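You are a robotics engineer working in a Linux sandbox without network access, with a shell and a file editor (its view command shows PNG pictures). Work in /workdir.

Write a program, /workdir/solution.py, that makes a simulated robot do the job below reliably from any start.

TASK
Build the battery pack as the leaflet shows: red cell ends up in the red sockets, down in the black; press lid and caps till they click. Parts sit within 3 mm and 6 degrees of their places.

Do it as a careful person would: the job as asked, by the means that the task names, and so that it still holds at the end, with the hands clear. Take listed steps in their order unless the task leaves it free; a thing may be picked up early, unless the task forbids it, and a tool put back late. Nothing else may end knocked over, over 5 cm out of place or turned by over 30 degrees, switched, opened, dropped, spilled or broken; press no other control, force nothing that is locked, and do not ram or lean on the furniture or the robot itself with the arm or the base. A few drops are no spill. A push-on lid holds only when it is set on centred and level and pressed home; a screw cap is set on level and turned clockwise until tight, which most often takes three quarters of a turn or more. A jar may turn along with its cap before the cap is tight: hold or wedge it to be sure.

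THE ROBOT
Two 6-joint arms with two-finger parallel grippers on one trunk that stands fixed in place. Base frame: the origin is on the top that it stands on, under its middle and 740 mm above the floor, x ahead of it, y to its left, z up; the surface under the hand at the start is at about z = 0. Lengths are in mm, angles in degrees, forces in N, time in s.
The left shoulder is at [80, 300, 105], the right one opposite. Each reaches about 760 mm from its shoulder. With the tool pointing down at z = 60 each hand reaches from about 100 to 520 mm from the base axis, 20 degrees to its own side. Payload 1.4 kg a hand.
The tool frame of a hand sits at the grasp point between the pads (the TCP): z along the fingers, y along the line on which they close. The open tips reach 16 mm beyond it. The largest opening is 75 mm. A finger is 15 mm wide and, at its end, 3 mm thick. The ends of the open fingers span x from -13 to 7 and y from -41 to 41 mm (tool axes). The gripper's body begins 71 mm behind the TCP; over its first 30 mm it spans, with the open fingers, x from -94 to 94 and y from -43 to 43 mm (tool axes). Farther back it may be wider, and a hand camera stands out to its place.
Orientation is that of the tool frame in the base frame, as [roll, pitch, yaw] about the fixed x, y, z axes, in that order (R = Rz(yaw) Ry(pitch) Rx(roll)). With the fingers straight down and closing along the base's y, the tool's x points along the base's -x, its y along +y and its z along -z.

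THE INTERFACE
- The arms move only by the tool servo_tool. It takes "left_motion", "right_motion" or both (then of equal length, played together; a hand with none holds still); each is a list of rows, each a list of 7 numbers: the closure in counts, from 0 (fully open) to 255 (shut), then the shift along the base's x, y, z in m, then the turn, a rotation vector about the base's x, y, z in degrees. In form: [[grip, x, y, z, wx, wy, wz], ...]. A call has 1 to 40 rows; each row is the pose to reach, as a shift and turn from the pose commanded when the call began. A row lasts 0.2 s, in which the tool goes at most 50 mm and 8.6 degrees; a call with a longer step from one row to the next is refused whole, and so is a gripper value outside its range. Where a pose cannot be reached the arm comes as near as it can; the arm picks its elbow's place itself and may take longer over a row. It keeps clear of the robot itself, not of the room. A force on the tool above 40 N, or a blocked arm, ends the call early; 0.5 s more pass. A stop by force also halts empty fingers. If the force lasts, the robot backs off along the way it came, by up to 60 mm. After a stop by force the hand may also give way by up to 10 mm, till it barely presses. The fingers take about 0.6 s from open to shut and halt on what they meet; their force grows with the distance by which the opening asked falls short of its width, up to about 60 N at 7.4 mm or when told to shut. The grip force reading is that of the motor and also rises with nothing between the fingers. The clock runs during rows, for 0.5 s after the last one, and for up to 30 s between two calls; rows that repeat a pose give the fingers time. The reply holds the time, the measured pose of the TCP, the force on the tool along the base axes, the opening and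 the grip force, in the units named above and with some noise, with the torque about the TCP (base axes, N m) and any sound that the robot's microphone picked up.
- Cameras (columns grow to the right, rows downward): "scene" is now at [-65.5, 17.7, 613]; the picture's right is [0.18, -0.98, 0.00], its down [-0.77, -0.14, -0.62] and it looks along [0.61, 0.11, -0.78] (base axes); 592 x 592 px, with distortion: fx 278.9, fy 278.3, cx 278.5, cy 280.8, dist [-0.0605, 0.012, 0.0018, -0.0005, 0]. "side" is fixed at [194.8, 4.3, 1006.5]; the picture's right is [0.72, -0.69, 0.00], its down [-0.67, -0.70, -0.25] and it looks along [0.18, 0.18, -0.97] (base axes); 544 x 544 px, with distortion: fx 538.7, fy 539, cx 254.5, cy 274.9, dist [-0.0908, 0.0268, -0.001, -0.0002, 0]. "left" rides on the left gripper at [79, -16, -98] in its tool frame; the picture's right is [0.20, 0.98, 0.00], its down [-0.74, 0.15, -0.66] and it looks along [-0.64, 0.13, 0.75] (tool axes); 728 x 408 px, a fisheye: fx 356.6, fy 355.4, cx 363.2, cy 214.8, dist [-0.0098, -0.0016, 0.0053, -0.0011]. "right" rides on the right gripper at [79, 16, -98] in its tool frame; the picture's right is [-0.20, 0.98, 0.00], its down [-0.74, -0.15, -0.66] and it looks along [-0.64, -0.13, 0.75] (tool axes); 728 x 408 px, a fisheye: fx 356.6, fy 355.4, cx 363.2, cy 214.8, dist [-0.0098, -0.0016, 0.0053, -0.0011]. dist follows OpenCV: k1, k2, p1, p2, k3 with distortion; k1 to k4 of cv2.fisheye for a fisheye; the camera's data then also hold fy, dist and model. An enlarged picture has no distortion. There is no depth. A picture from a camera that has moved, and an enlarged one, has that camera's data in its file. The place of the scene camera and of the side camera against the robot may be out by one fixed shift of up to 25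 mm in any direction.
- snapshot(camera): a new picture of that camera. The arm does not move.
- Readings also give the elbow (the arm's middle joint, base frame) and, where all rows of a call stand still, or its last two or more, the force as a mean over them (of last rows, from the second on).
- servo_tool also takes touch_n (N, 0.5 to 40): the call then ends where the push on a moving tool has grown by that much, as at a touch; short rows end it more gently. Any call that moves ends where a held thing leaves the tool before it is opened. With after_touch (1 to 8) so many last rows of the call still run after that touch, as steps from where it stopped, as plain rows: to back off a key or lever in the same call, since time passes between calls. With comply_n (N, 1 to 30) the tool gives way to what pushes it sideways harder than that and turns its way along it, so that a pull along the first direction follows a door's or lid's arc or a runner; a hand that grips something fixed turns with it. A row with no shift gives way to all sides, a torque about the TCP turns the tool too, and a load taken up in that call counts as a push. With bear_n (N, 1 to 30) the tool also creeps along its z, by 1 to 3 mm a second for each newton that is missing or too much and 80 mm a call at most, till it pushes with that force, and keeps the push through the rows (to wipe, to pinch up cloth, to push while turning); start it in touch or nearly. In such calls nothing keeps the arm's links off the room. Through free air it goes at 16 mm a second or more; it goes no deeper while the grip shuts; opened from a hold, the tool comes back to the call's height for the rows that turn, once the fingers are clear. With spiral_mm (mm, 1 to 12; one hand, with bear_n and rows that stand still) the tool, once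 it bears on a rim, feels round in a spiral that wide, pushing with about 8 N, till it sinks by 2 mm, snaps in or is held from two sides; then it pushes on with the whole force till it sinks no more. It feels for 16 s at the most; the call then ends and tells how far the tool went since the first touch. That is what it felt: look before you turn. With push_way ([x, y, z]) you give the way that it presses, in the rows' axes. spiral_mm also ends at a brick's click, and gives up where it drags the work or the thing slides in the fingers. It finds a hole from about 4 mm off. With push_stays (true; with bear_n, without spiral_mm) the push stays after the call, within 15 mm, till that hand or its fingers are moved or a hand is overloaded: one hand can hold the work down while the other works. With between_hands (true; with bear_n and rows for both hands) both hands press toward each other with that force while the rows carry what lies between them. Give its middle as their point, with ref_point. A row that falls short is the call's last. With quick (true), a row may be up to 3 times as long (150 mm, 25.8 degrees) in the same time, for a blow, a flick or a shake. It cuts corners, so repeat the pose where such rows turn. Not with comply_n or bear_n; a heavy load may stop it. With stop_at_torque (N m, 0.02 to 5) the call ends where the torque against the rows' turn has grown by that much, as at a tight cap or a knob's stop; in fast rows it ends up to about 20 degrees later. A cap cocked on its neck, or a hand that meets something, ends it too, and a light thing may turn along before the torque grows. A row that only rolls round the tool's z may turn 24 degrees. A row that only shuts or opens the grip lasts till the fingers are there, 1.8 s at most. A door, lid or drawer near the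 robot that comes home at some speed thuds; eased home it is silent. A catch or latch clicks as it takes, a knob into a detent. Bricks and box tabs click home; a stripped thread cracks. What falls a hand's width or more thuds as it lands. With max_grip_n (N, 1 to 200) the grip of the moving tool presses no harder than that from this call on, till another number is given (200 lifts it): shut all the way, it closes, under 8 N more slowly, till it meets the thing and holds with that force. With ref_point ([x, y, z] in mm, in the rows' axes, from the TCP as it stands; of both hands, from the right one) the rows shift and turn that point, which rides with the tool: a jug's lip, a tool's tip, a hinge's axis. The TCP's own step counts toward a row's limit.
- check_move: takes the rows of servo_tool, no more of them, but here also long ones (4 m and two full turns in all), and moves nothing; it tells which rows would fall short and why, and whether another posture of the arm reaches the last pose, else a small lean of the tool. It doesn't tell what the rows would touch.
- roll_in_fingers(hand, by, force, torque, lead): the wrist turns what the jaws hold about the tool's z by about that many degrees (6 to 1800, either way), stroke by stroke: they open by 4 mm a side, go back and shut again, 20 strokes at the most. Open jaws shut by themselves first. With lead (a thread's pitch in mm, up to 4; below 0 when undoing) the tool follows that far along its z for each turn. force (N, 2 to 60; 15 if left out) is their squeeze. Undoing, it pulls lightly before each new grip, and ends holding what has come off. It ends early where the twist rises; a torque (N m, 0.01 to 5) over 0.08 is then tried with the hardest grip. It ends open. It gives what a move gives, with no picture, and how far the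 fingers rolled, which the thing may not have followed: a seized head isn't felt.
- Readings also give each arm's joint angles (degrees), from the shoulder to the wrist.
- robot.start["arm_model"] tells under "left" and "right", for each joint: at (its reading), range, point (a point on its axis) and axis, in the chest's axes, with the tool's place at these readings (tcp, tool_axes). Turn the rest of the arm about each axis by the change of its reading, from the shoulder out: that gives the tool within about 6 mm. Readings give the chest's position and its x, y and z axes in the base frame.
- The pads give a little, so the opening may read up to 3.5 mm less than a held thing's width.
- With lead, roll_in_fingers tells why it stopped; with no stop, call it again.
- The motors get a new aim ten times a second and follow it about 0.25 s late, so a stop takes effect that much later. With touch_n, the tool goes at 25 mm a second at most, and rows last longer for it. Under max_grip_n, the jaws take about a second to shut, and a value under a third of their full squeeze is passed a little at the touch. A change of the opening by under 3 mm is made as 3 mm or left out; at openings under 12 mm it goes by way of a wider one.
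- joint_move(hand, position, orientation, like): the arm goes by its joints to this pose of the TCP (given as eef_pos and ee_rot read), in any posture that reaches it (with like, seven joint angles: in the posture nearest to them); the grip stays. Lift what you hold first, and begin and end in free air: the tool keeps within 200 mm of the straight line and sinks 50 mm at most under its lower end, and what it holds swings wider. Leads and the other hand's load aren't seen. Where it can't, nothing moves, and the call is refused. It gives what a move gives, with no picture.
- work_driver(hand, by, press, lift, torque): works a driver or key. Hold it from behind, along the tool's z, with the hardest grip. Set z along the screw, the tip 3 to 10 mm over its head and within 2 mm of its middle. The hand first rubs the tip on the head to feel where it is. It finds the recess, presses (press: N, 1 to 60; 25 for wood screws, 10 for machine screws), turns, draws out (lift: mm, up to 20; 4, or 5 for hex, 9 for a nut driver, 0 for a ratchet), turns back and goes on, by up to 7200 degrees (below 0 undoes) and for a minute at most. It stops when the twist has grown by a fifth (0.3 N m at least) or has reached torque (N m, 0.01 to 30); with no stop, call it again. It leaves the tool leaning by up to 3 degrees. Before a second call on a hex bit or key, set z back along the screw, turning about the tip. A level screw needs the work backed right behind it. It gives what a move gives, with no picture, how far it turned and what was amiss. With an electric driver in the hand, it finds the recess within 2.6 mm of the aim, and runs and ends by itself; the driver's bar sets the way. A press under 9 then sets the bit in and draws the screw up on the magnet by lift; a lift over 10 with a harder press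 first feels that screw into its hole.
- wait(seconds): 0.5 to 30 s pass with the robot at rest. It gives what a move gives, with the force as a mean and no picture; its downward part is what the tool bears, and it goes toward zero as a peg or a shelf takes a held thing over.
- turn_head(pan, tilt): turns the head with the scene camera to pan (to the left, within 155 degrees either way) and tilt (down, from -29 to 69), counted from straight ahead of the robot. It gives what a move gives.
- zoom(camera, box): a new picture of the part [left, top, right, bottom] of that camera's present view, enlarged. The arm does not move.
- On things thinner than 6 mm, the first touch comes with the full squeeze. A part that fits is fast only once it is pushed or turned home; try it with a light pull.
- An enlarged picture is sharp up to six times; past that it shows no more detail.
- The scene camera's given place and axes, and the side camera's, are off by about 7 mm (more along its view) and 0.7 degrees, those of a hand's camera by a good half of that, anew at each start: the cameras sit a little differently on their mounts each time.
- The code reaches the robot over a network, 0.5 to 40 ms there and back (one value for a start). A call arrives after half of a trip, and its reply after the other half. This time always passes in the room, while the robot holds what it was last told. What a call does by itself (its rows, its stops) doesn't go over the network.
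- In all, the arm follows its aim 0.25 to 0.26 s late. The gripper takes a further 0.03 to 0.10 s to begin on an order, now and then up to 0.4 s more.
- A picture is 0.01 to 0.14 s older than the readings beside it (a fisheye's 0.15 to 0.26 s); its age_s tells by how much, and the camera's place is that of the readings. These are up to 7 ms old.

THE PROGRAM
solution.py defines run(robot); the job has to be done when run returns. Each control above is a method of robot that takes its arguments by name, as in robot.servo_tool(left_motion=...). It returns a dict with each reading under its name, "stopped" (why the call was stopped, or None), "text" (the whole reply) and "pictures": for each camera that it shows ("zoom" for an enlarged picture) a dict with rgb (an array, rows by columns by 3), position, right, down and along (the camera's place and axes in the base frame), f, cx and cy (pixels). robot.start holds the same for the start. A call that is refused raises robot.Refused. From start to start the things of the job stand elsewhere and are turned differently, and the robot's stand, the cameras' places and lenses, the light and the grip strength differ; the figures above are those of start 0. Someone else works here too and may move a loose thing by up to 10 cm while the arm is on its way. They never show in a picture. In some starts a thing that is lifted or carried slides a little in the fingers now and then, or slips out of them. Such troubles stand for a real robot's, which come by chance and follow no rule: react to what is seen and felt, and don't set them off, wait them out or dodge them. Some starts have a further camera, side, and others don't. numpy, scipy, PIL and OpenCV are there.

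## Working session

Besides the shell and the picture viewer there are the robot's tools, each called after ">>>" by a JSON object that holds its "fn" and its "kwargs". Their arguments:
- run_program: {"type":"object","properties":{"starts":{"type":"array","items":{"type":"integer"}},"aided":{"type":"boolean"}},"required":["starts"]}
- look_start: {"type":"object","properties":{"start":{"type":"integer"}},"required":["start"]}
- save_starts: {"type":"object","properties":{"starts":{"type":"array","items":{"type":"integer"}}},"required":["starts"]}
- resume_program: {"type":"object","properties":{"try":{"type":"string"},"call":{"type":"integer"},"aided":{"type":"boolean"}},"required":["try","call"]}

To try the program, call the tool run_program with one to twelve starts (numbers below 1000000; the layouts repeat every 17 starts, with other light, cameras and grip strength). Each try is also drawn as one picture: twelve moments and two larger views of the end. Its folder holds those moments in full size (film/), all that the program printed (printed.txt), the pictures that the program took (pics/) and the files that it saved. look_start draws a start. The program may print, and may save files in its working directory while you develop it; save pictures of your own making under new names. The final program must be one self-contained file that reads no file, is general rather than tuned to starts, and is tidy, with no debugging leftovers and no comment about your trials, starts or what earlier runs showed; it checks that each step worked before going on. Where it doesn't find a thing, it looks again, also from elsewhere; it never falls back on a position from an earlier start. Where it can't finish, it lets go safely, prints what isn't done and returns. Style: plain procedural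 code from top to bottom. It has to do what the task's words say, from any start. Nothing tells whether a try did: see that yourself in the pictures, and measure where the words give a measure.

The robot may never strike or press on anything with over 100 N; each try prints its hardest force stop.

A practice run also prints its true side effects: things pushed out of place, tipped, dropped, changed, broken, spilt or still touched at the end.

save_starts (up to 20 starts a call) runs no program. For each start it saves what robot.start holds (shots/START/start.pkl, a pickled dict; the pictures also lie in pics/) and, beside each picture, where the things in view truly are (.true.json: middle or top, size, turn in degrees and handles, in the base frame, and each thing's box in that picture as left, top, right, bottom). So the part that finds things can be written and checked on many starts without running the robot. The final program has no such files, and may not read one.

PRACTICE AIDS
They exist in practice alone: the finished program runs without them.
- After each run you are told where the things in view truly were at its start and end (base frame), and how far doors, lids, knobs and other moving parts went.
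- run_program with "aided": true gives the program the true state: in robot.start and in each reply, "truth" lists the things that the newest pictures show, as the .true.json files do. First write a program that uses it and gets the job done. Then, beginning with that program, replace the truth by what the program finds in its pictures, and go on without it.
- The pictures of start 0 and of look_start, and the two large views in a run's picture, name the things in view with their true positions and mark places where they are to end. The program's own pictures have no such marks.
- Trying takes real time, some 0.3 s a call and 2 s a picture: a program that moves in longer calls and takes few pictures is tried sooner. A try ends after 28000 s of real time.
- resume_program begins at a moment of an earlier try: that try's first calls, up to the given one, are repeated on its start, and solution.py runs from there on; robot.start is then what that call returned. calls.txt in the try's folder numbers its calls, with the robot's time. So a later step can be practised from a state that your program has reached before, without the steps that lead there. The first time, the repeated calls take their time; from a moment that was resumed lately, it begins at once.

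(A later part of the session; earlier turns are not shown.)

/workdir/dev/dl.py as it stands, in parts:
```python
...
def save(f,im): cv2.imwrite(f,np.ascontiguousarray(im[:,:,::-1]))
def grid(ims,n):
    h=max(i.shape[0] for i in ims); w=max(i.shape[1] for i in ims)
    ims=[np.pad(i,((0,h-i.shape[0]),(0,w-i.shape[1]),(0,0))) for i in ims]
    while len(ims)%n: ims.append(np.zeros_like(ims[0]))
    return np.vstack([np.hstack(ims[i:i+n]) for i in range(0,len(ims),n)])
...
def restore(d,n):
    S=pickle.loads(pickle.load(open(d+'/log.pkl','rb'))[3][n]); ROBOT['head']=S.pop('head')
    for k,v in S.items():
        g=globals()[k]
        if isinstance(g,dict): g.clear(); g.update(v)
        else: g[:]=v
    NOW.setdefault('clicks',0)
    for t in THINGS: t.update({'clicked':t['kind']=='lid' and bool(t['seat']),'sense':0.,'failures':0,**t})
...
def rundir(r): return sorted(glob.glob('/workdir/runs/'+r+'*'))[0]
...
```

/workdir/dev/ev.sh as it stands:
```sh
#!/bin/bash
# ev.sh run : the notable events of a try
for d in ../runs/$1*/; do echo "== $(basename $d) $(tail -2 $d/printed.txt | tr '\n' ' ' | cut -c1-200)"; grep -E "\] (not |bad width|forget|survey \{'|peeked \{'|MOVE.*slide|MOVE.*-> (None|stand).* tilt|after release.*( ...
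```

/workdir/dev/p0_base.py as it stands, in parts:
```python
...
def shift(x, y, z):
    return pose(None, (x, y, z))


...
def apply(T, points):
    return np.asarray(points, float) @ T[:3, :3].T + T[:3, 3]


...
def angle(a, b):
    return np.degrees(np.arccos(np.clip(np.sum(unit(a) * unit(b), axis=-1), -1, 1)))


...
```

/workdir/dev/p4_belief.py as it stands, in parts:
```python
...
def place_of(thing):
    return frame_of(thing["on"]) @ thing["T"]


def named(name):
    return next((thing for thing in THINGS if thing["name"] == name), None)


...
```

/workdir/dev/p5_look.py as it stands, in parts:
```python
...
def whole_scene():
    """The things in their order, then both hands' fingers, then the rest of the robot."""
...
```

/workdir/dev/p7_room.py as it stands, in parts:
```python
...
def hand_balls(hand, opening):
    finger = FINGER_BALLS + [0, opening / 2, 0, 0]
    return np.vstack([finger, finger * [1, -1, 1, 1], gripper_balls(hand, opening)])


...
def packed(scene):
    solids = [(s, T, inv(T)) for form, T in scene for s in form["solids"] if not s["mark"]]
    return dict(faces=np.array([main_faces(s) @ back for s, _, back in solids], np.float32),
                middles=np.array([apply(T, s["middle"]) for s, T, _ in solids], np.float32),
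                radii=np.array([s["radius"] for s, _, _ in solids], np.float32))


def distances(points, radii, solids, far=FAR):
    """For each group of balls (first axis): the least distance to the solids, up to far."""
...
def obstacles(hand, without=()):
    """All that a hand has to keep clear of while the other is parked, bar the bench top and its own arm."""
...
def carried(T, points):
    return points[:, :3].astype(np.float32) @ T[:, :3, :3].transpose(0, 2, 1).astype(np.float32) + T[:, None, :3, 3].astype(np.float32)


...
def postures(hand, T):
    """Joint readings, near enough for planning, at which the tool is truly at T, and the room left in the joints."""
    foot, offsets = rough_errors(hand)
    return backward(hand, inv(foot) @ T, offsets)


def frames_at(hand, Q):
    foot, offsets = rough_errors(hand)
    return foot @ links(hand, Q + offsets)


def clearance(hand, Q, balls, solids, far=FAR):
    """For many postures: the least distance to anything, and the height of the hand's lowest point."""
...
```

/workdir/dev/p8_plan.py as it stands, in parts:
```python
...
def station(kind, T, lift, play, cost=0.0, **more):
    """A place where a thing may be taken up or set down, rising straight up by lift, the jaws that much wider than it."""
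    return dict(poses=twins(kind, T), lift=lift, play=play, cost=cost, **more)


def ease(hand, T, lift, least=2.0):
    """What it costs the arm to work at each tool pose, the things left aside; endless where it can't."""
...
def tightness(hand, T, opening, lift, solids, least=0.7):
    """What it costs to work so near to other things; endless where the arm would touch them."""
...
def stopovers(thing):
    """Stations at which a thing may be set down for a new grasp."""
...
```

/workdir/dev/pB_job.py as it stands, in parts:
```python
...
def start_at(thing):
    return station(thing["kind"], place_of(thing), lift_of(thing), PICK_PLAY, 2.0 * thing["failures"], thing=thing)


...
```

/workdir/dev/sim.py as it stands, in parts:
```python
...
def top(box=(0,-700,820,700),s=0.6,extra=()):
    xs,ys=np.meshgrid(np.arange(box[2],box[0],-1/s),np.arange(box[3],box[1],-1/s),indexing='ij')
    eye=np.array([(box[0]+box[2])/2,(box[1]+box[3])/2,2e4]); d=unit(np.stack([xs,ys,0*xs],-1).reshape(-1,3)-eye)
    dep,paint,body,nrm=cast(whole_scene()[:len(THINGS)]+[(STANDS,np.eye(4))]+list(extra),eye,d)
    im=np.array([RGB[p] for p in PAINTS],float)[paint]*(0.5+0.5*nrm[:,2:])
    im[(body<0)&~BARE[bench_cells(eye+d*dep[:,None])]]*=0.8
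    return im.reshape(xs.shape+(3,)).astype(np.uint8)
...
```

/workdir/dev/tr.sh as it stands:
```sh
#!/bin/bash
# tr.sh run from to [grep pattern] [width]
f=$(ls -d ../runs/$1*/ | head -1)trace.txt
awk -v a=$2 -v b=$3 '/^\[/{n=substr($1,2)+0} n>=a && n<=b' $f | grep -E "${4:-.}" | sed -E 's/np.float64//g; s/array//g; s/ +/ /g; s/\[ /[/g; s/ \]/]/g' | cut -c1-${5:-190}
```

```bash
cd /workdir/dev; ./ev.sh 024 | uniq -f1 -c | sed 's/^ *1 //' | head -150
```

```text
== 024_start52 Not done: board at (108, 0); lid at (0, 0); red cap at (-107, -18); black cap at (-107, 18). calls 721 real 1308 clock 1230.5 
[344] forget bridge 4 [572 -253 0]
[344] NSW bridge 4 True 0 inf 0
[457] MOVE right board None [265 -385 6] slide [24 -24 0.] tilt 10
[475] forget board [265 -384 6]
[481] MOVE right board None [282 -397 6] slide [17 -30 0.] tilt 10
[493] forget board [282 -397 6]
[494] MOVE right board None [295 -413 7.] slide [-17 -30 0.] tilt 10
[507] forget board [295 -413 6]
[508] MOVE right board None [282 -437 7] slide [24 -24 0.] tilt 10
[526] forget board [281 -439 6]
[527] MOVE right board None [299 -463 6] slide [-9 33 0.] tilt 10
[544] forget board [300 -462 6]
[545] MOVE right board None [297 -432 7] slide [-24 -24 0.] tilt 10
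[561] forget board [297 -431 7]
[567] MOVE right board None [278 -453 6] slide [17 30 0.] tilt 10
[581] forget board [279 -453 6]
[582] MOVE right board None [299 -428 7.] slide [-24 -24 0.] tilt 10
[596] forget board [300 -428 6]
[602] MOVE right board None [279 -449 6] slide [17 30 0.] tilt 10
[616] forget board [278 -450 6]
[617] MOVE right board None [293 -426 7] -> None [188 33. 7.] tilt 1 0
[653] MOVE right board None [203 -101 7] slide [17 30 0.] tilt 10
[667] forget board [203 -101 7]
[668] MOVE right board None [213 -74 7.] -> stand [437 -167 5] tilt 35 55
[699] MOVE right board None [240 -19 7] slide [-9 -33 0.] tilt 10
[717] forget board [241 -19 7]
== 024_start53 Not done: cell at (-51, -18); bridge at (-51, 0); bridge at (-17, 0); bridge at (17, 0); bridge at (51, 0); board at (108, 0); lid at (0, 0); red cap at (-107, -18); black cap at (-107, 18). calls 341
[148] MOVE left cell 5 None [430 452 32] -> None [240. 15. 9] tilt 60 30
== 024_start54 Not done: black cap at (-107, 18). calls 768 real 1481 clock 1249.7 
[438] MOVE left board None [445 115 6] -> None [128 -72. 7.] tilt 10 10
[566] pressing 44 [-0 0 23] [-3 3 -9] 1
[620] pressing 44 [-0 -0 26] [-3 3 -8] 1
[623] MOVE left black_cap None [199 24 8] -> None [360. 435. 11] tilt 49 40
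      3 [687] after release black_cap None 0 0
      3 [693] NSW black_cap True 0 4 0
      3 [705] NSW black_cap True 0 0 0
[711] MOVE left black_cap holder [469 251 36] slide [41 154 0.] tilt 10
[715] NSW black_cap True 0 0 0
[715] MOVE left black_cap holder [469 251 36] slide [41 154 0.] tilt 10
[718] NSW black_cap True 0 0 0
[718] MOVE left black_cap holder [469 251 36] slide [41 154 0.] tilt 10
[721] NSW black_cap True 0 0 0
[721] MOVE left black_cap holder [469 251 36] slide [41 154 0.] tilt 10
[724] NSW black_cap True 0 0 0
[724] MOVE left black_cap holder [469 251 36] slide [41 154 0.] tilt 10
[727] NSW black_cap True 0 0 0
[727] MOVE left black_cap holder [469 251 36] slide [41 154 0.] tilt 10
[730] NSW black_cap True 0 0 0
[730] MOVE left black_cap holder [469 251 36] slide [41 154 0.] tilt 10
[733] NSW black_cap True 0 0 0
[733] MOVE left black_cap holder [469 251 36] slide [41 154 0.] tilt 10
[736] NSW black_cap True 0 0 0
[736] MOVE left black_cap holder [469 251 36] slide [41 154 0.] tilt 10
[739] NSW black_cap True 0 0 0
[739] MOVE left black_cap holder [469 251 36] slide [41 154 0.] tilt 10
[742] NSW black_cap True 0 0 0
[742] MOVE left black_cap holder [469 251 36] slide [41 154 0.] tilt 10
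[745] NSW black_cap True 0 0 0
[745] MOVE left black_cap holder [469 251 36] slide [41 154 0.] tilt 10
[748] NSW black_cap True 0 0 0
[748] MOVE left black_cap holder [469 251 36] slide [41 154 0.] tilt 10
[751] NSW black_cap True 0 0 0
[751] MOVE left black_cap holder [469 251 36] slide [41 154 0.] tilt 10
[754] NSW black_cap True 0 0 0
[754] MOVE left black_cap holder [469 251 36] slide [41 154 0.] tilt 10
[757] NSW black_cap True 0 0 0
[757] MOVE left black_cap holder [469 251 36] slide [41 154 0.] tilt 10
[760] NSW black_cap True 0 0 0
[760] MOVE left black_cap holder [469 251 36] slide [41 154 0.] tilt 10
[763] NSW black_cap True 0 0 0
[763] MOVE left black_cap holder [469 251 36] slide [41 154 0.] tilt 10
[766] NSW black_cap True 0 0 0
== 024_start55 Not done: black cap at (-107, 18). calls 849 real 1595 clock 1441.5 
[21] survey {'cell': 2}
[461] MOVE left board None [243 164 11] -> None [143 48. 7.] tilt 0 5
[495] MOVE right board None [143 47 7] -> stand [439 32 5] tilt 30 60
[621] pressing 44 [-1 -0 23] [-5 1 -9] 1
[624] MOVE left red_cap None [526 41 8] -> None [225 -90 9] tilt 31 30
      2 [680] not ready high red_cap
      2 [692] not placed red_cap
[780] pressing 28 [-1 0 17] [-1 0 -3] 1
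      2 [835] NSW black_cap True 0 0 0
[838] forget black_cap [397 114 38]
== 024_start56 The pack is built. calls 791 real 1539 clock 1320.5 
[460] MOVE right board None [70 108 6] -> None [344. -294 7.] tilt 5 5
[499] MOVE right board None [113 2 6] -> stand [327 78 5] tilt 34 55
[624] pressing 54 [2 -0 32] [-4 1 -11] 1
[698] pressing 20 [-0 -0 10] [-0 0 -3] 1
[701] MOVE left black_cap None [437 94 8] -> None [150 14 9] tilt 10 10
[785] pressing 20 [-1 0 14] [-3 1 -4] 1
== 024_start58 Not done: cell at (-51, -18); bridge at (-51, 0); bridge at (-17, 0); bridge at (17, 0); bridge at (51, 0); board at (108, 0); lid at (0, 0); red cap at (-107, -18); black cap at (-107, 18). calls 336
[100] forget cell 7 [764 262 10]
[131] MOVE left cell 5 None [498 464 32] -> None [225. -30. 9] tilt 50 40
[150] not ready high cell 5
[151] forget cell 5 [197 -36 91]
```

```bash
cd /workdir/dev; cat > t20.py <<'E'
# which board grasps work where
from sim import *
import time
restore(rundir(sys.argv[1]),int(sys.argv[2]))
kind=sys.argv[3] if len(sys.argv)>3 else 'board'
t=[t for t in THINGS if t['kind']==kind and not t['seat']][0]; G=GRASPS[kind]
def feas(s,hand):
    E=ease(hand,(s['poses'][:,None]@G['T']).reshape(-1,4,4),s['lift']).reshape(-1,len(G['T']))
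    tw,c=np.nonzero(np.isfinite(E)); sol=obstacles(hand,(t['name'],)); out=np.full(E.shape,np.inf)
    for w in np.unique(G['width']):
        k=G['width'][c]==w
        if k.any(): out[tw[k],c[k]]=E[tw[k],c[k]]+tightness(hand,s['poses'][tw[k]]@G['T'][c[k]],w+s['play'],s['lift'],sol)
    return E.min(0),out.min(0)
def desc(cost):
    o=[]
    for w in np.unique(G['width']):
        for side in (1,-1):
            k=np.isfinite(cost)&(G['width']==w)&(np.sign(np.cross(G['T'][:,:3,0],G['T'][:,:3,2])@(np.array([0,1,0]) if w!=14 else np.array([1,0,0])))==side)
            a=np.round(np.degrees(np.arctan2(G['T'][k,0,2],-G['T'][k,2,2]))).astype(int)
            if len(a): o.append(f"w{w:.0f}s{side}:"+','.join(f"{x}({cost[k][a==x].min():.0f})" for x in np.unique(a)))
    return ' '.join(o)
holder=place_of(named('holder')); seat=[s for st in SEATS for s in st if s['kind']==kind][0]
sts=dict(start=start_at(t),seat=station(kind,holder@seat['T'],seat['sink']+8,DROP_PLAY))
so=stopovers(t)
if kind=='board': sts['stand']=so.pop()
print(t['T'][:3,3],len(G['T']),len(so))
for h in HANDS:
    print(h,ERROR[h][6:12])
    for n,s in sts.items():
        e,c=feas(s,h); print('  ',n,'ease',desc(e)[:0],'| free',desc(c))
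    print('   stop',desc(np.min([feas(s,h)[1] for s in so[::int(os.environ.get('K',1))]],0)))
E
OMP_NUM_THREADS=1 python t20.py 024_start52 457 | cut -c1-420
```

```text
[ 265.22 -385.2     6.42] 648 162
left [ 0.88  0.21  0.13  1.03  1.14 -2.33]
   start ease  | free 
   seat ease  | free w44s-1:15(2),20(1),25(1),30(1)
   stand ease  | free w14s-1:0(3)
   stop w44s-1:-125(2),-120(2),-115(1),-110(1),-105(1),-100(1),-95(1),-90(1),-85(1),-80(1),-75(1),-70(1),-65(1),-60(1),-55(2),-50(2),-45(2),55(2),60(2),65(1),70(1),75(1),80(1),85(1),90(1),95(1),100(1),105(1),110(1),115(1),120(1),125(2),130(2),135(2)
right [ 0.27  0.11  0.04 -1.92 -1.2   1.91]
   start ease  | free w44s-1:65(4),70(2),75(2),80(1),85(1),90(1),95(1),100(1),105(1),110(1),115(2),120(2),125(2),130(3),135(3)
   seat ease  | free 
   stand ease  | free w14s-1:0(1) w44s-1:-60(3),-55(2),-50(2),-45(2),-40(2),-35(1),-30(1),-25(1),-20(1),-15(1),-10(1),-5(1),0(1),5(1),10(1),15(1),20(1),25(1),30(1),35(1),40(2),45(2),50(2),55(2),60(3),65(5)
   stop w44s-1:-125(2),-120(2),-115(1),-110(1),-105(1),-100(1),-95(1),-90(1),-85(1),-80(1),-75(1),-70(1),-65(1),-60(1),-55(2),-50(2),-45(2),55(2),60(2),65(1),70(1),75(1),80(1),85(1),90(1),95(1),100(1),105(1),110(1),115(1),120(1),125(2),130(2),135(2)
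```

```bash
cd /workdir/dev; cat >> t20.py <<'E'
if os.environ.get('H'):
    h=os.environ['H']; s=sts[os.environ.get('AT','seat')]
    for tw,P in enumerate(s['poses']):
        for g in G['T'][(G['width']==44)]:
            a=round(np.degrees(np.arctan2(g[0,2],-g[2,2]))); p=apply(g,[0,0,PAD_END])
            if abs(a)>60 or a%10 or abs(p[0]-1.5)>.1 or abs(p[2]-48)>.1: continue
            T=(P@g)[None]; q,room=postures(h,T); r2=postures(h,shift(0,0,s['lift'])@T)[1]; r3=postures(h,T@shift(0,0,-30))[1]
            b=hand_balls(h,50); F=frames_at(h,q); pts=carried(F[:,3],b)
            dd={x['name']:round(float(distances(pts,b[:,3],packed([part]),30.)[0]),1) for part,x in zip(whole_scene(),THINGS) if x is not t}
            print(tw,a,q[0].round(),room.round(1),r2.round(1),r3.round(1),clearance(h,q,b,obstacles(h,(t['name'],)),30.)[0].round(1),min(dd,key=dd.get),min(dd.values()))
E
K=50 H=right OMP_NUM_THREADS=1 python t20.py 024_start52 457 | tail -27 | cut -c1-200
```

```text
   stop w44s-1:-125(3),-120(3),-115(4),-110(2),-105(2),-100(1),-95(1),-90(1),-85(1),-80(1),-75(1),-70(1),-65(1),-60(1),-55(2),-50(2),-45(2),55(3),60(3),65(3),70(4),75(2),80(1),85(1),90(1),95(1),100(1)
0 0 [32. 69. 13. 99.  1. 60.] [-37.6] [-45.9] [-47.3] [-1.9] holder -1.9
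0 -10 [ 30.  71.  13. 103.  -8.  57.] [-51.2] [-59.1] [-62.5] [-6.] holder -6.0
0 -20 [ 27.  73.  13. 106. -16.  53.] [-65.1] [-72.3] [-78.] [-2.6] holder -2.6
0 -30 [ 25.  76.  13. 111. -23.  49.] [-79.] [-85.4] [-93.6] [0.9] holder 0.9
0 -40 [ 23.  79.  13. 116. -30.  44.] [-92.9] [-98.2] [-108.9] [-7.2] holder 5.6
0 -50 [ 22.  82.  13. 122. -36.  37.] [-106.4] [-110.4] [-123.7] [-20.4] stand -3.9
0 -60 [ 21.  86.  13. 130. -41.  30.] [-119.1] [-121.6] [-137.4] [-32.2] stand -10.2
0 60 [51. 46. 66. 55. 59. 71.] [21.2] [18.9] [19.1] [-14.6] bridge -14.6
0 50 [48. 47. 59. 62. 49. 70.] [17.8] [14.9] [15.7] [-19.1] bridge 3 -19.1
0 40 [45. 50. 51. 69. 39. 69.] [13.6] [9.6] [10.9] [-9.9] bridge -9.9
0 30 [42. 55. 39. 78. 29. 67.] [7.6] [-0.1] [1.7] [8.] bridge 8.0
0 20 [39. 67. 13. 93. 19. 65.] [-11.9] [-20.4] [-18.9] [11.9] holder 11.9
0 10 [35. 68. 13. 96. 10. 63.] [-24.5] [-32.9] [-32.7] [1.8] holder 1.8
1 0 [  42.   68.   13.  101.    1. -111.] [-12.7] [-19.2] [-20.6] [3.1] bridge 2 3.1
1 -10 [  45.   55.   40.   84.   10. -107.] [4.2] [-5.2] [-6.2] [-1.6] bridge 2 -1.6
1 -20 [  48.   51.   51.   75.   20. -105.] [12.8] [6.2] [5.7] [-5.6] bridge 2 -5.6
1 -30 [  51.   49.   59.   68.   30. -102.] [15.6] [13.9] [13.1] [-13.7] bridge 4 -13.7
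1 -40 [  54.   49.   64.   63.   40. -101.] [17.5] [17.4] [18.2] [-22.6] bridge -22.6
1 -50 [ 56.  50.  68.  57.  50. -99.] [18.9] [18.9] [20.5] [-26.6] cell 7 -26.6
1 -60 [ 57.  52.  72.  52.  60. -98.] [19.7] [19.6] [21.8] [-42.3] bridge -42.3
1 60 [  25.   78.   13.  135.  -44. -147.] [-101.1] [-106.6] [-119.2] [-4.7] stand 5.7
1 50 [  27.   75.   13.  126.  -39. -138.] [-85.] [-91.6] [-102.2] [1.4] bridge 2 1.4
1 40 [  29.   72.   13.  119.  -33. -130.] [-68.7] [-76.2] [-84.7] [-3.6] bridge 2 -3.6
1 30 [  32.   70.   13.  113.  -25. -124.] [-52.8] [-61.] [-67.4] [-10.6] holder -10.6
1 20 [  35.   69.   13.  108.  -17. -119.] [-37.8] [-46.3] [-50.7] [-9.5] holder -9.5
1 10 [  38.   68.   13.  104.   -9. -114.] [-23.8] [-32.3] [-35.1] [-2.7] holder -2.7
```

```bash
cd /workdir/dev; ./tr.sh 024_start53 0 2000 "MOVE.*None \[.*->|survey" 130 | head -14; ./tr.sh 024_start58 0 2000 "MOVE.*None \[.*->|survey|forget" 130 | head -24; cat > /tmp/q.py <<'E'
import sys; sys.path.insert(0,'/workdir/dev')
from sim import *
ims=[]
for r in ('024_start53','024_start58'):
    d=rundir(r); S=pickle.load(open(d+'/log.pkl','rb'))[3]; n=max(S); restore(d,n); print(n,[(t['name'],t['T'][:3,3].round(),t['T'][2,2].round()) for t in THINGS if t['kind']=='cell' and not t['seat']])
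    ims.append(top((100,-100,900,700),0.9,[(WALL,place_of(named('leaflet')))][:0]))
save('/tmp/a.png',grid(ims,2))
E
OMP_NUM_THREADS=1 python /tmp/q.py
```

```text
[22] survey {}
[33] MOVE left cell 2 None [691.04 297.32 37.89] -> cell at (51, 18) [389.86 311.06 39.59] tilt 50 50 grasp [7.66 0. -29.43]
[74] MOVE left cell 8 None [692.09 349.16 37.76] -> cell at (17, 18) [366.43 287.76 39.64] tilt 51 50 grasp [7.66 0. -29.43]
[109] MOVE left cell None [719.93 373.77 37.17] -> cell at (-17, 18) [341.06 265.85 39.78] tilt 60 60 grasp [8.66 0. -28.]
[148] MOVE left cell 5 None [430.16 452.74 32.45] -> None [240. 15. 9.05] tilt 60 30 grasp [10.83 0. 29.25]
[188] MOVE left cell 5 None [240.09 14.84 8.75] -> cell at (-51, 18) [313.78 245.76 39.65] tilt 30 60 grasp [10.83 0. -29.25]
[226] MOVE left cell 6 None [349.17 448.06 32.6] -> cell at (51, -18) [414.85 282.95 39.61] tilt 10 10 grasp [1.74 0. 32.85]
[263] MOVE left cell 4 None [518.98 344.54 32.4] -> cell at (17, -18) [388.76 261.02 39.62] tilt 20 20 grasp [-3.42 0. 32.4]
[298] MOVE left cell 7 None [696.1 513.22 32.45] -> cell at (-17, -18) [362.79 239.02 39.6] tilt 60 60 grasp [-8.66 0. 28.]
[338] survey {}
[339] survey {}
[340] survey {}
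[341] survey {}
[17] survey {}
[27] MOVE left cell 3 None [519.67 313.84 37.76] -> cell at (51, 18) [480.42 124.86 39.24] tilt 31 30 grasp [5. 0. -31.66]
[62] MOVE left cell 2 None [541.64 364.12 37.62] -> cell at (17, 18) [475.05 156.31 39.39] tilt 25 20 grasp [3.42 0. -32.4]
[96] MOVE left cell None [622. 354.04 37.18] -> cell at (-17, 18) [469.1 189.06 39.59] tilt 40 40 grasp [6.43 0. -30.66]
[100] forget cell 7 [764.77 262.67 10.3]
[131] MOVE left cell 5 None [498.28 464.38 32.48] -> None [225. -30. 9.05] tilt 50 40 grasp [9.58 0. 31.03]
[151] forget cell 5 [197.89 -36.29 91.11]
[157] survey {}
[157] MOVE right cell 5 None [186.24 -99.87 9.04] -> cell at (-51, 18) [463.4 222.65 39.61] tilt 20 70 grasp [11.75 0. -27.28]
[207] MOVE left cell 6 None [577.14 533.97 32.53] -> cell at (51, -18) [446.5 114.74 39.54] tilt 40 40 grasp [-6.43 0. 30.66]
[247] MOVE left cell 4 None [677.56 243. 32.36] -> cell at (17, -18) [439.86 148.32 39.57] tilt 50 50 grasp [-7.66 0. 29.43]
[281] MOVE left cell 7 None [736.03 252.67 32.35] -> cell at (-17, -18) [433.24 181.91 39.59] tilt 60 60 grasp [-8.66 0. 28.]
[333] survey {}
[334] survey {}
[335] survey {}
[336] survey {}
340 [('cell 3', array([772., 368.,  37.]), np.float64(-1.0))]
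335 [('cell 8', array([619., 398.,   9.]), np.float64(-0.0))]
```

View /tmp/a.png

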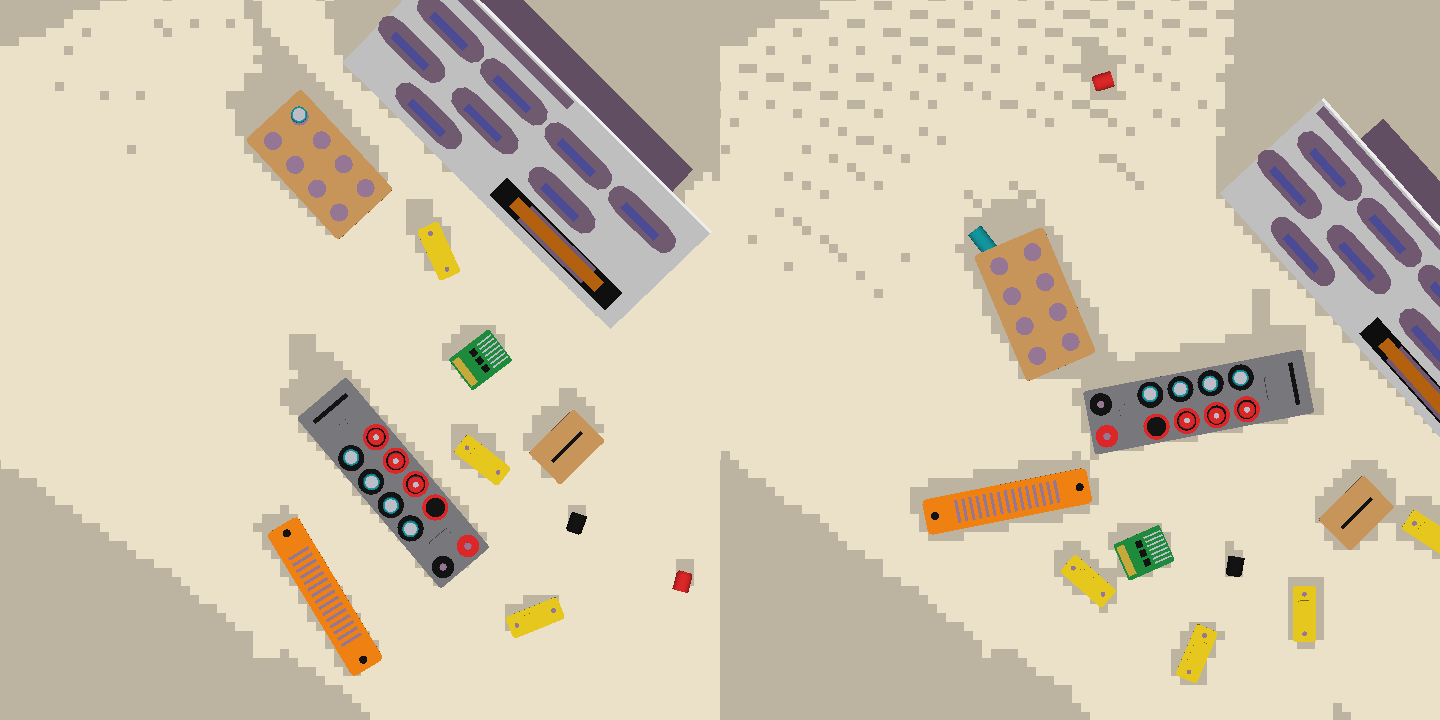

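```bash
cd /workdir/dev; ./tr.sh 024_start58 0 135 "guess cell|(sight|again|absent.) cell 8" 190 | head -50
```

```text
[6] guess cell [618.81 351.93 36.66] area [966.41] edges [0.88] colour [0.86] shown [0.77]
[6] guess cell [536.8 360.33 37.19] area [977.67] edges [0.8] colour [0.9] shown [0.78]
[6] guess cell [519.21 309.95 37.41] area [969.45] edges [0.9] colour [0.9] shown [0.76]
[6] guess cell [674.08 243.87 32.46] area [834.67 753.17 602.9] edges [0.86 0.83 0.85] colour [0.87 0.88 0.88] shown [1. 1. 1.]
[8] guess cell [245.84 -513.91 8.62] area [349.39 345.25 325.56 324.06] edges [0.05 0.05 0.03 0.02] colour [0.42 0.4 0.36 0.36] shown [1. 1. 1. 1.]
[8] guess cell [228.03 -521.66 9.05] area [335.94 335.06] edges [0. 0.] colour [0.39 0.39] shown [1. 1.]
[8] guess cell [257.98 -508.84 9.92] area [302.81] edges [0.02] colour [0.37] shown [1.]
[8] guess cell [270.2 -509.55 32.85] area [301.01 294.93 257.08] edges [0.15 0.15 0.13] colour [0.43 0.43 0.29] shown [1. 1. 1.]
[8] guess cell [241.8 -518.84 9.05] area [294.18 292.2] edges [0. 0.] colour [0.45 0.45] shown [1. 1.]
[8] guess cell [261.71 -516.14 32.97] area [283.04 263.26] edges [0.02 0.04] colour [0.42 0.41] shown [1. 1.]
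[8] guess cell [260.12 -494.53 35.8] area [268.85 254.59 247.21] edges [0.16 0.01 0.11] colour [0.37 0.34 0.27] shown [1. 1. 1.]
[8] guess cell [238.59 -514.35 33.94] area [268.73 252.97 251.71] edges [0.02 0.01 0.02] colour [0.31 0.34 0.26] shown [1. 1. 1.]
[8] guess cell [248.17 -507.83 33.22] area [262.83 246.76 245.48] edges [0.03 0.03 0.03] colour [0.35 0.27 0.33] shown [1. 1. 1.]
[8] guess cell [250.83 -480.7 33.61] area [252.9 248.52 225.94] edges [0.01 0.11 0.03] colour [0.35 0.32 0.31] shown [1. 1. 1.]
[8] guess cell [247.99 -514.23 6.64] area [250.43 218.82 207.97] edges [0.03 0.05 0.02] colour [0.28 0.34 0.27] shown [1. 1. 1.]
[8] guess cell [240.22 -515.81 8.39] area [240.55 198.77] edges [0.01 0.04] colour [0.29 0.31] shown [1. 1.]
[8] guess cell [228.42 -513.06 32.47] area [236.71 232.2] edges [0.02 0.02] colour [0.26 0.25] shown [1. 1.]
[8] guess cell [257.87 -516.52 9.41] area [235.12 200.78 184.89] edges [0.01 0.03 0.03] colour [0.29 0.23 0.23] shown [1. 1. 1.]
[8] guess cell [269.02 -507.79 31.43] area [231.79] edges [0.14] colour [0.27] shown [1.]
[8] guess cell [246.89 -506.31 32.57] area [224.78 180.79] edges [0.02 0.03] colour [0.25 0.22] shown [1. 1.]
[8] guess cell [258.31 -513.91 32.53] area [222.61] edges [0.] colour [0.26] shown [1.]
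[8] guess cell [243.75 -470.58 34.12] area [216.2 177.12] edges [0.12 0.09] colour [0.29 0.15] shown [1. 1.]
[8] guess cell [252.26 -483.34 33.27] area [213.69] edges [0.08] colour [0.23] shown [1.]
[8] guess cell [206.39 -507.99 31.93] area [202.39 151.96] edges [0.05 0.09] colour [0.25 0.16] shown [1. 1.]
[8] guess cell [196.28 -514.38 31.43] area [181.77] edges [0.04] colour [0.24] shown [1.]
[8] guess cell [237.25 -515.68 9.08] area [177.82 174.98] edges [0.05 0.03] colour [0.3 0.24] shown [1. 1.]
[8] guess cell [229.51 -485.76 31.09] area [154.63] edges [0.04] colour [0.23] shown [1.]
[11] guess cell [498.45 465. 32.6] area [997.89 887.54 838.07 716.53] edges [0.97 0.98 0.98 0.97] colour [0.92 0.92 0.92 0.92] shown [1. 1. 1. 1.]
[11] guess cell [576.6 536.17 32.7] area [864.8 785.8 691.86 594.59] edges [0.96 0.95 0.95 0.96] colour [0.83 0.8 0.8 0.84] shown [0.97 0.99 1. 0.91]
[17] guess cell [773.83 265.39 4.4] area [167.42 153.31 147.51 125.19] edges [0.51 0.53 0.44 0.54] colour [0.73 0.74 0.66 0.66] shown [0.35 0.3 0.33 0.31]
[17] guess cell [624.96 397.03 8.39] area [112.43 64.94 64.24] edges [0.58 0.25 0.23] colour [0.61 0.26 0.28] shown [0.43 0.44 0.52]
[32] again cell 8 0.01 0 ((0.06), ([0. , -2.57, 2.39, -4.21, -0. , -0.]))
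[32] sight cell 8 share 0.01 count 16 surprise 0 spread 424.3 [-0.05 144.79 3.7 -6.24 -0. 0.]
[66] again cell 8 0.14 0 None
[66] sight cell 8 share 0.14 count 47 surprise 0 spread 424.3 [-0.06 169.33 14.22 -12.57 -0.01 -0.]
[70] again cell 8 0.0 0 ((0.22), ([-0.06, 176.67, 34.75, -20.04, -0.01, -0.]))
[70] sight cell 8 share 0.00 count 28 surprise 0 spread 424.3 [-0. 2.49 2.27 0.17 0. -0.]
[100] again cell 8 0.01 0 ((0.37), ([0.01, -9.37, 4.53, 9.97, 0.01, 0.]))
[100] sight cell 8 share 0.01 count 36 surprise 0 spread 424.3 [-0.02 69.21 -23.62 -4.2 -0. 0.]
[100] guess cell [738.78 252.92 31.46] area [800.55 777.06 732.55 701.82] edges [0.98 0.98 0.99 0.98] colour [0.76 0.8 0.74 0.75] shown [1. 1. 1. 1.]
[102] again cell 8 0.07 0 ((0.08), ([0. , -0.92, -6.55, 0.03, 0. , -0.]))
[102] sight cell 8 share 0.07 count 16 surprise 0 spread 424.3 [0. -0.93 -6.54 0.03 0. -0.]
[104] again cell 8 0.35 0 ((0.01), ([0. , -5.91, -2.64, -0.32, -0. , -0.]))
[104] sight cell 8 share 0.35 count 43 surprise 0 spread 424.3 [0.05 -0.2 -50.8 13.01 -0.01 -0.]
```

```bash
cd /workdir/dev; cat > /tmp/q.py <<'E'
import sys; sys.path.insert(0,'/workdir/dev')
from sim import *
restore(rundir('024_start53'),340); t=named('cell 3'); h='left'; s=start_at(t); print(ERROR[h][:12],t['T'][:3,3], named('leaflet')['T'][:3,3])
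G=GRASPS['cell']
for g in G['T']:
    p=apply(g,[0,0,PAD_END]); 
    if abs(p[2]+23)>.1 or abs(p[0])>.1: continue
    T=s['poses']@g; tilt=angle(-EZ,T[0,:3,2])
    if tilt>85 or tilt<45: continue
    q,room=postures(h,T); r2=postures(h,shift(0,0,s['lift'])@T)[1]; r3=postures(h,T@shift(0,0,-30))[1]
    for i in np.argsort(-room)[:2]:
        if room[i]<-15: continue
        b=hand_balls(h,28); F=frames_at(h,q[i:i+1]); pts=carried(F[:,3],b)
        dd={x['name']:round(float(distances(pts,b[:,3],packed([part]),30.)[0]),1) for part,x in zip(whole_scene(),THINGS) if x is not t}
        print(round(tilt),q[i].round(),room[i].round(1),r2[i].round(1),r3[i].round(1),[c.round(1) for c in clearance(h,q[i:i+1],b,obstacles(h,(t['name'],)),30.)],min(dd,key=dd.get),min(dd.values()))
E
OMP_NUM_THREADS=1 python /tmp/q.py | sed 's/array//g; s/, dtype=float32//g'
```

```text
[-3.61  0.83  1.73 -0.12 -1.22 -0.03 -0.79  0.62  0.82 -3.05 -2.06  1.27] [772.36 368.06  37.1 ] [683.51 170.72  -0.32]
80 [  8.  60.  66. -23.  10.   1.] 20.9 20.0 27.4 [([-25.2]), ([-25.2])] rack -4.1
80 [  4.  60.  65. -22.  -9.  -3.] 20.7 19.7 27.1 [([-25.2]), ([-25.2])] rack -16.9
70 [ 8. 62. 52. -1. 10.  2.] 14.2 12.1 21.4 [([-1.4]), ([-1.4])] rack 2.3
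70 [ 4. 62. 51. -1. -8. -5.] 13.9 11.8 21.1 [([-20.1]), ([-1.4])] rack -20.1
60 [ 8. 78. 13. 32.  9.  3.] -11.9 -17.8 10.3 [([7.1]), ([23.1])] rack 7.1
60 [ 4. 78. 13. 32. -7. -6.] -12.6 -18.5 9.8 [([0.3]), ([22.9])] rack 0.3
```

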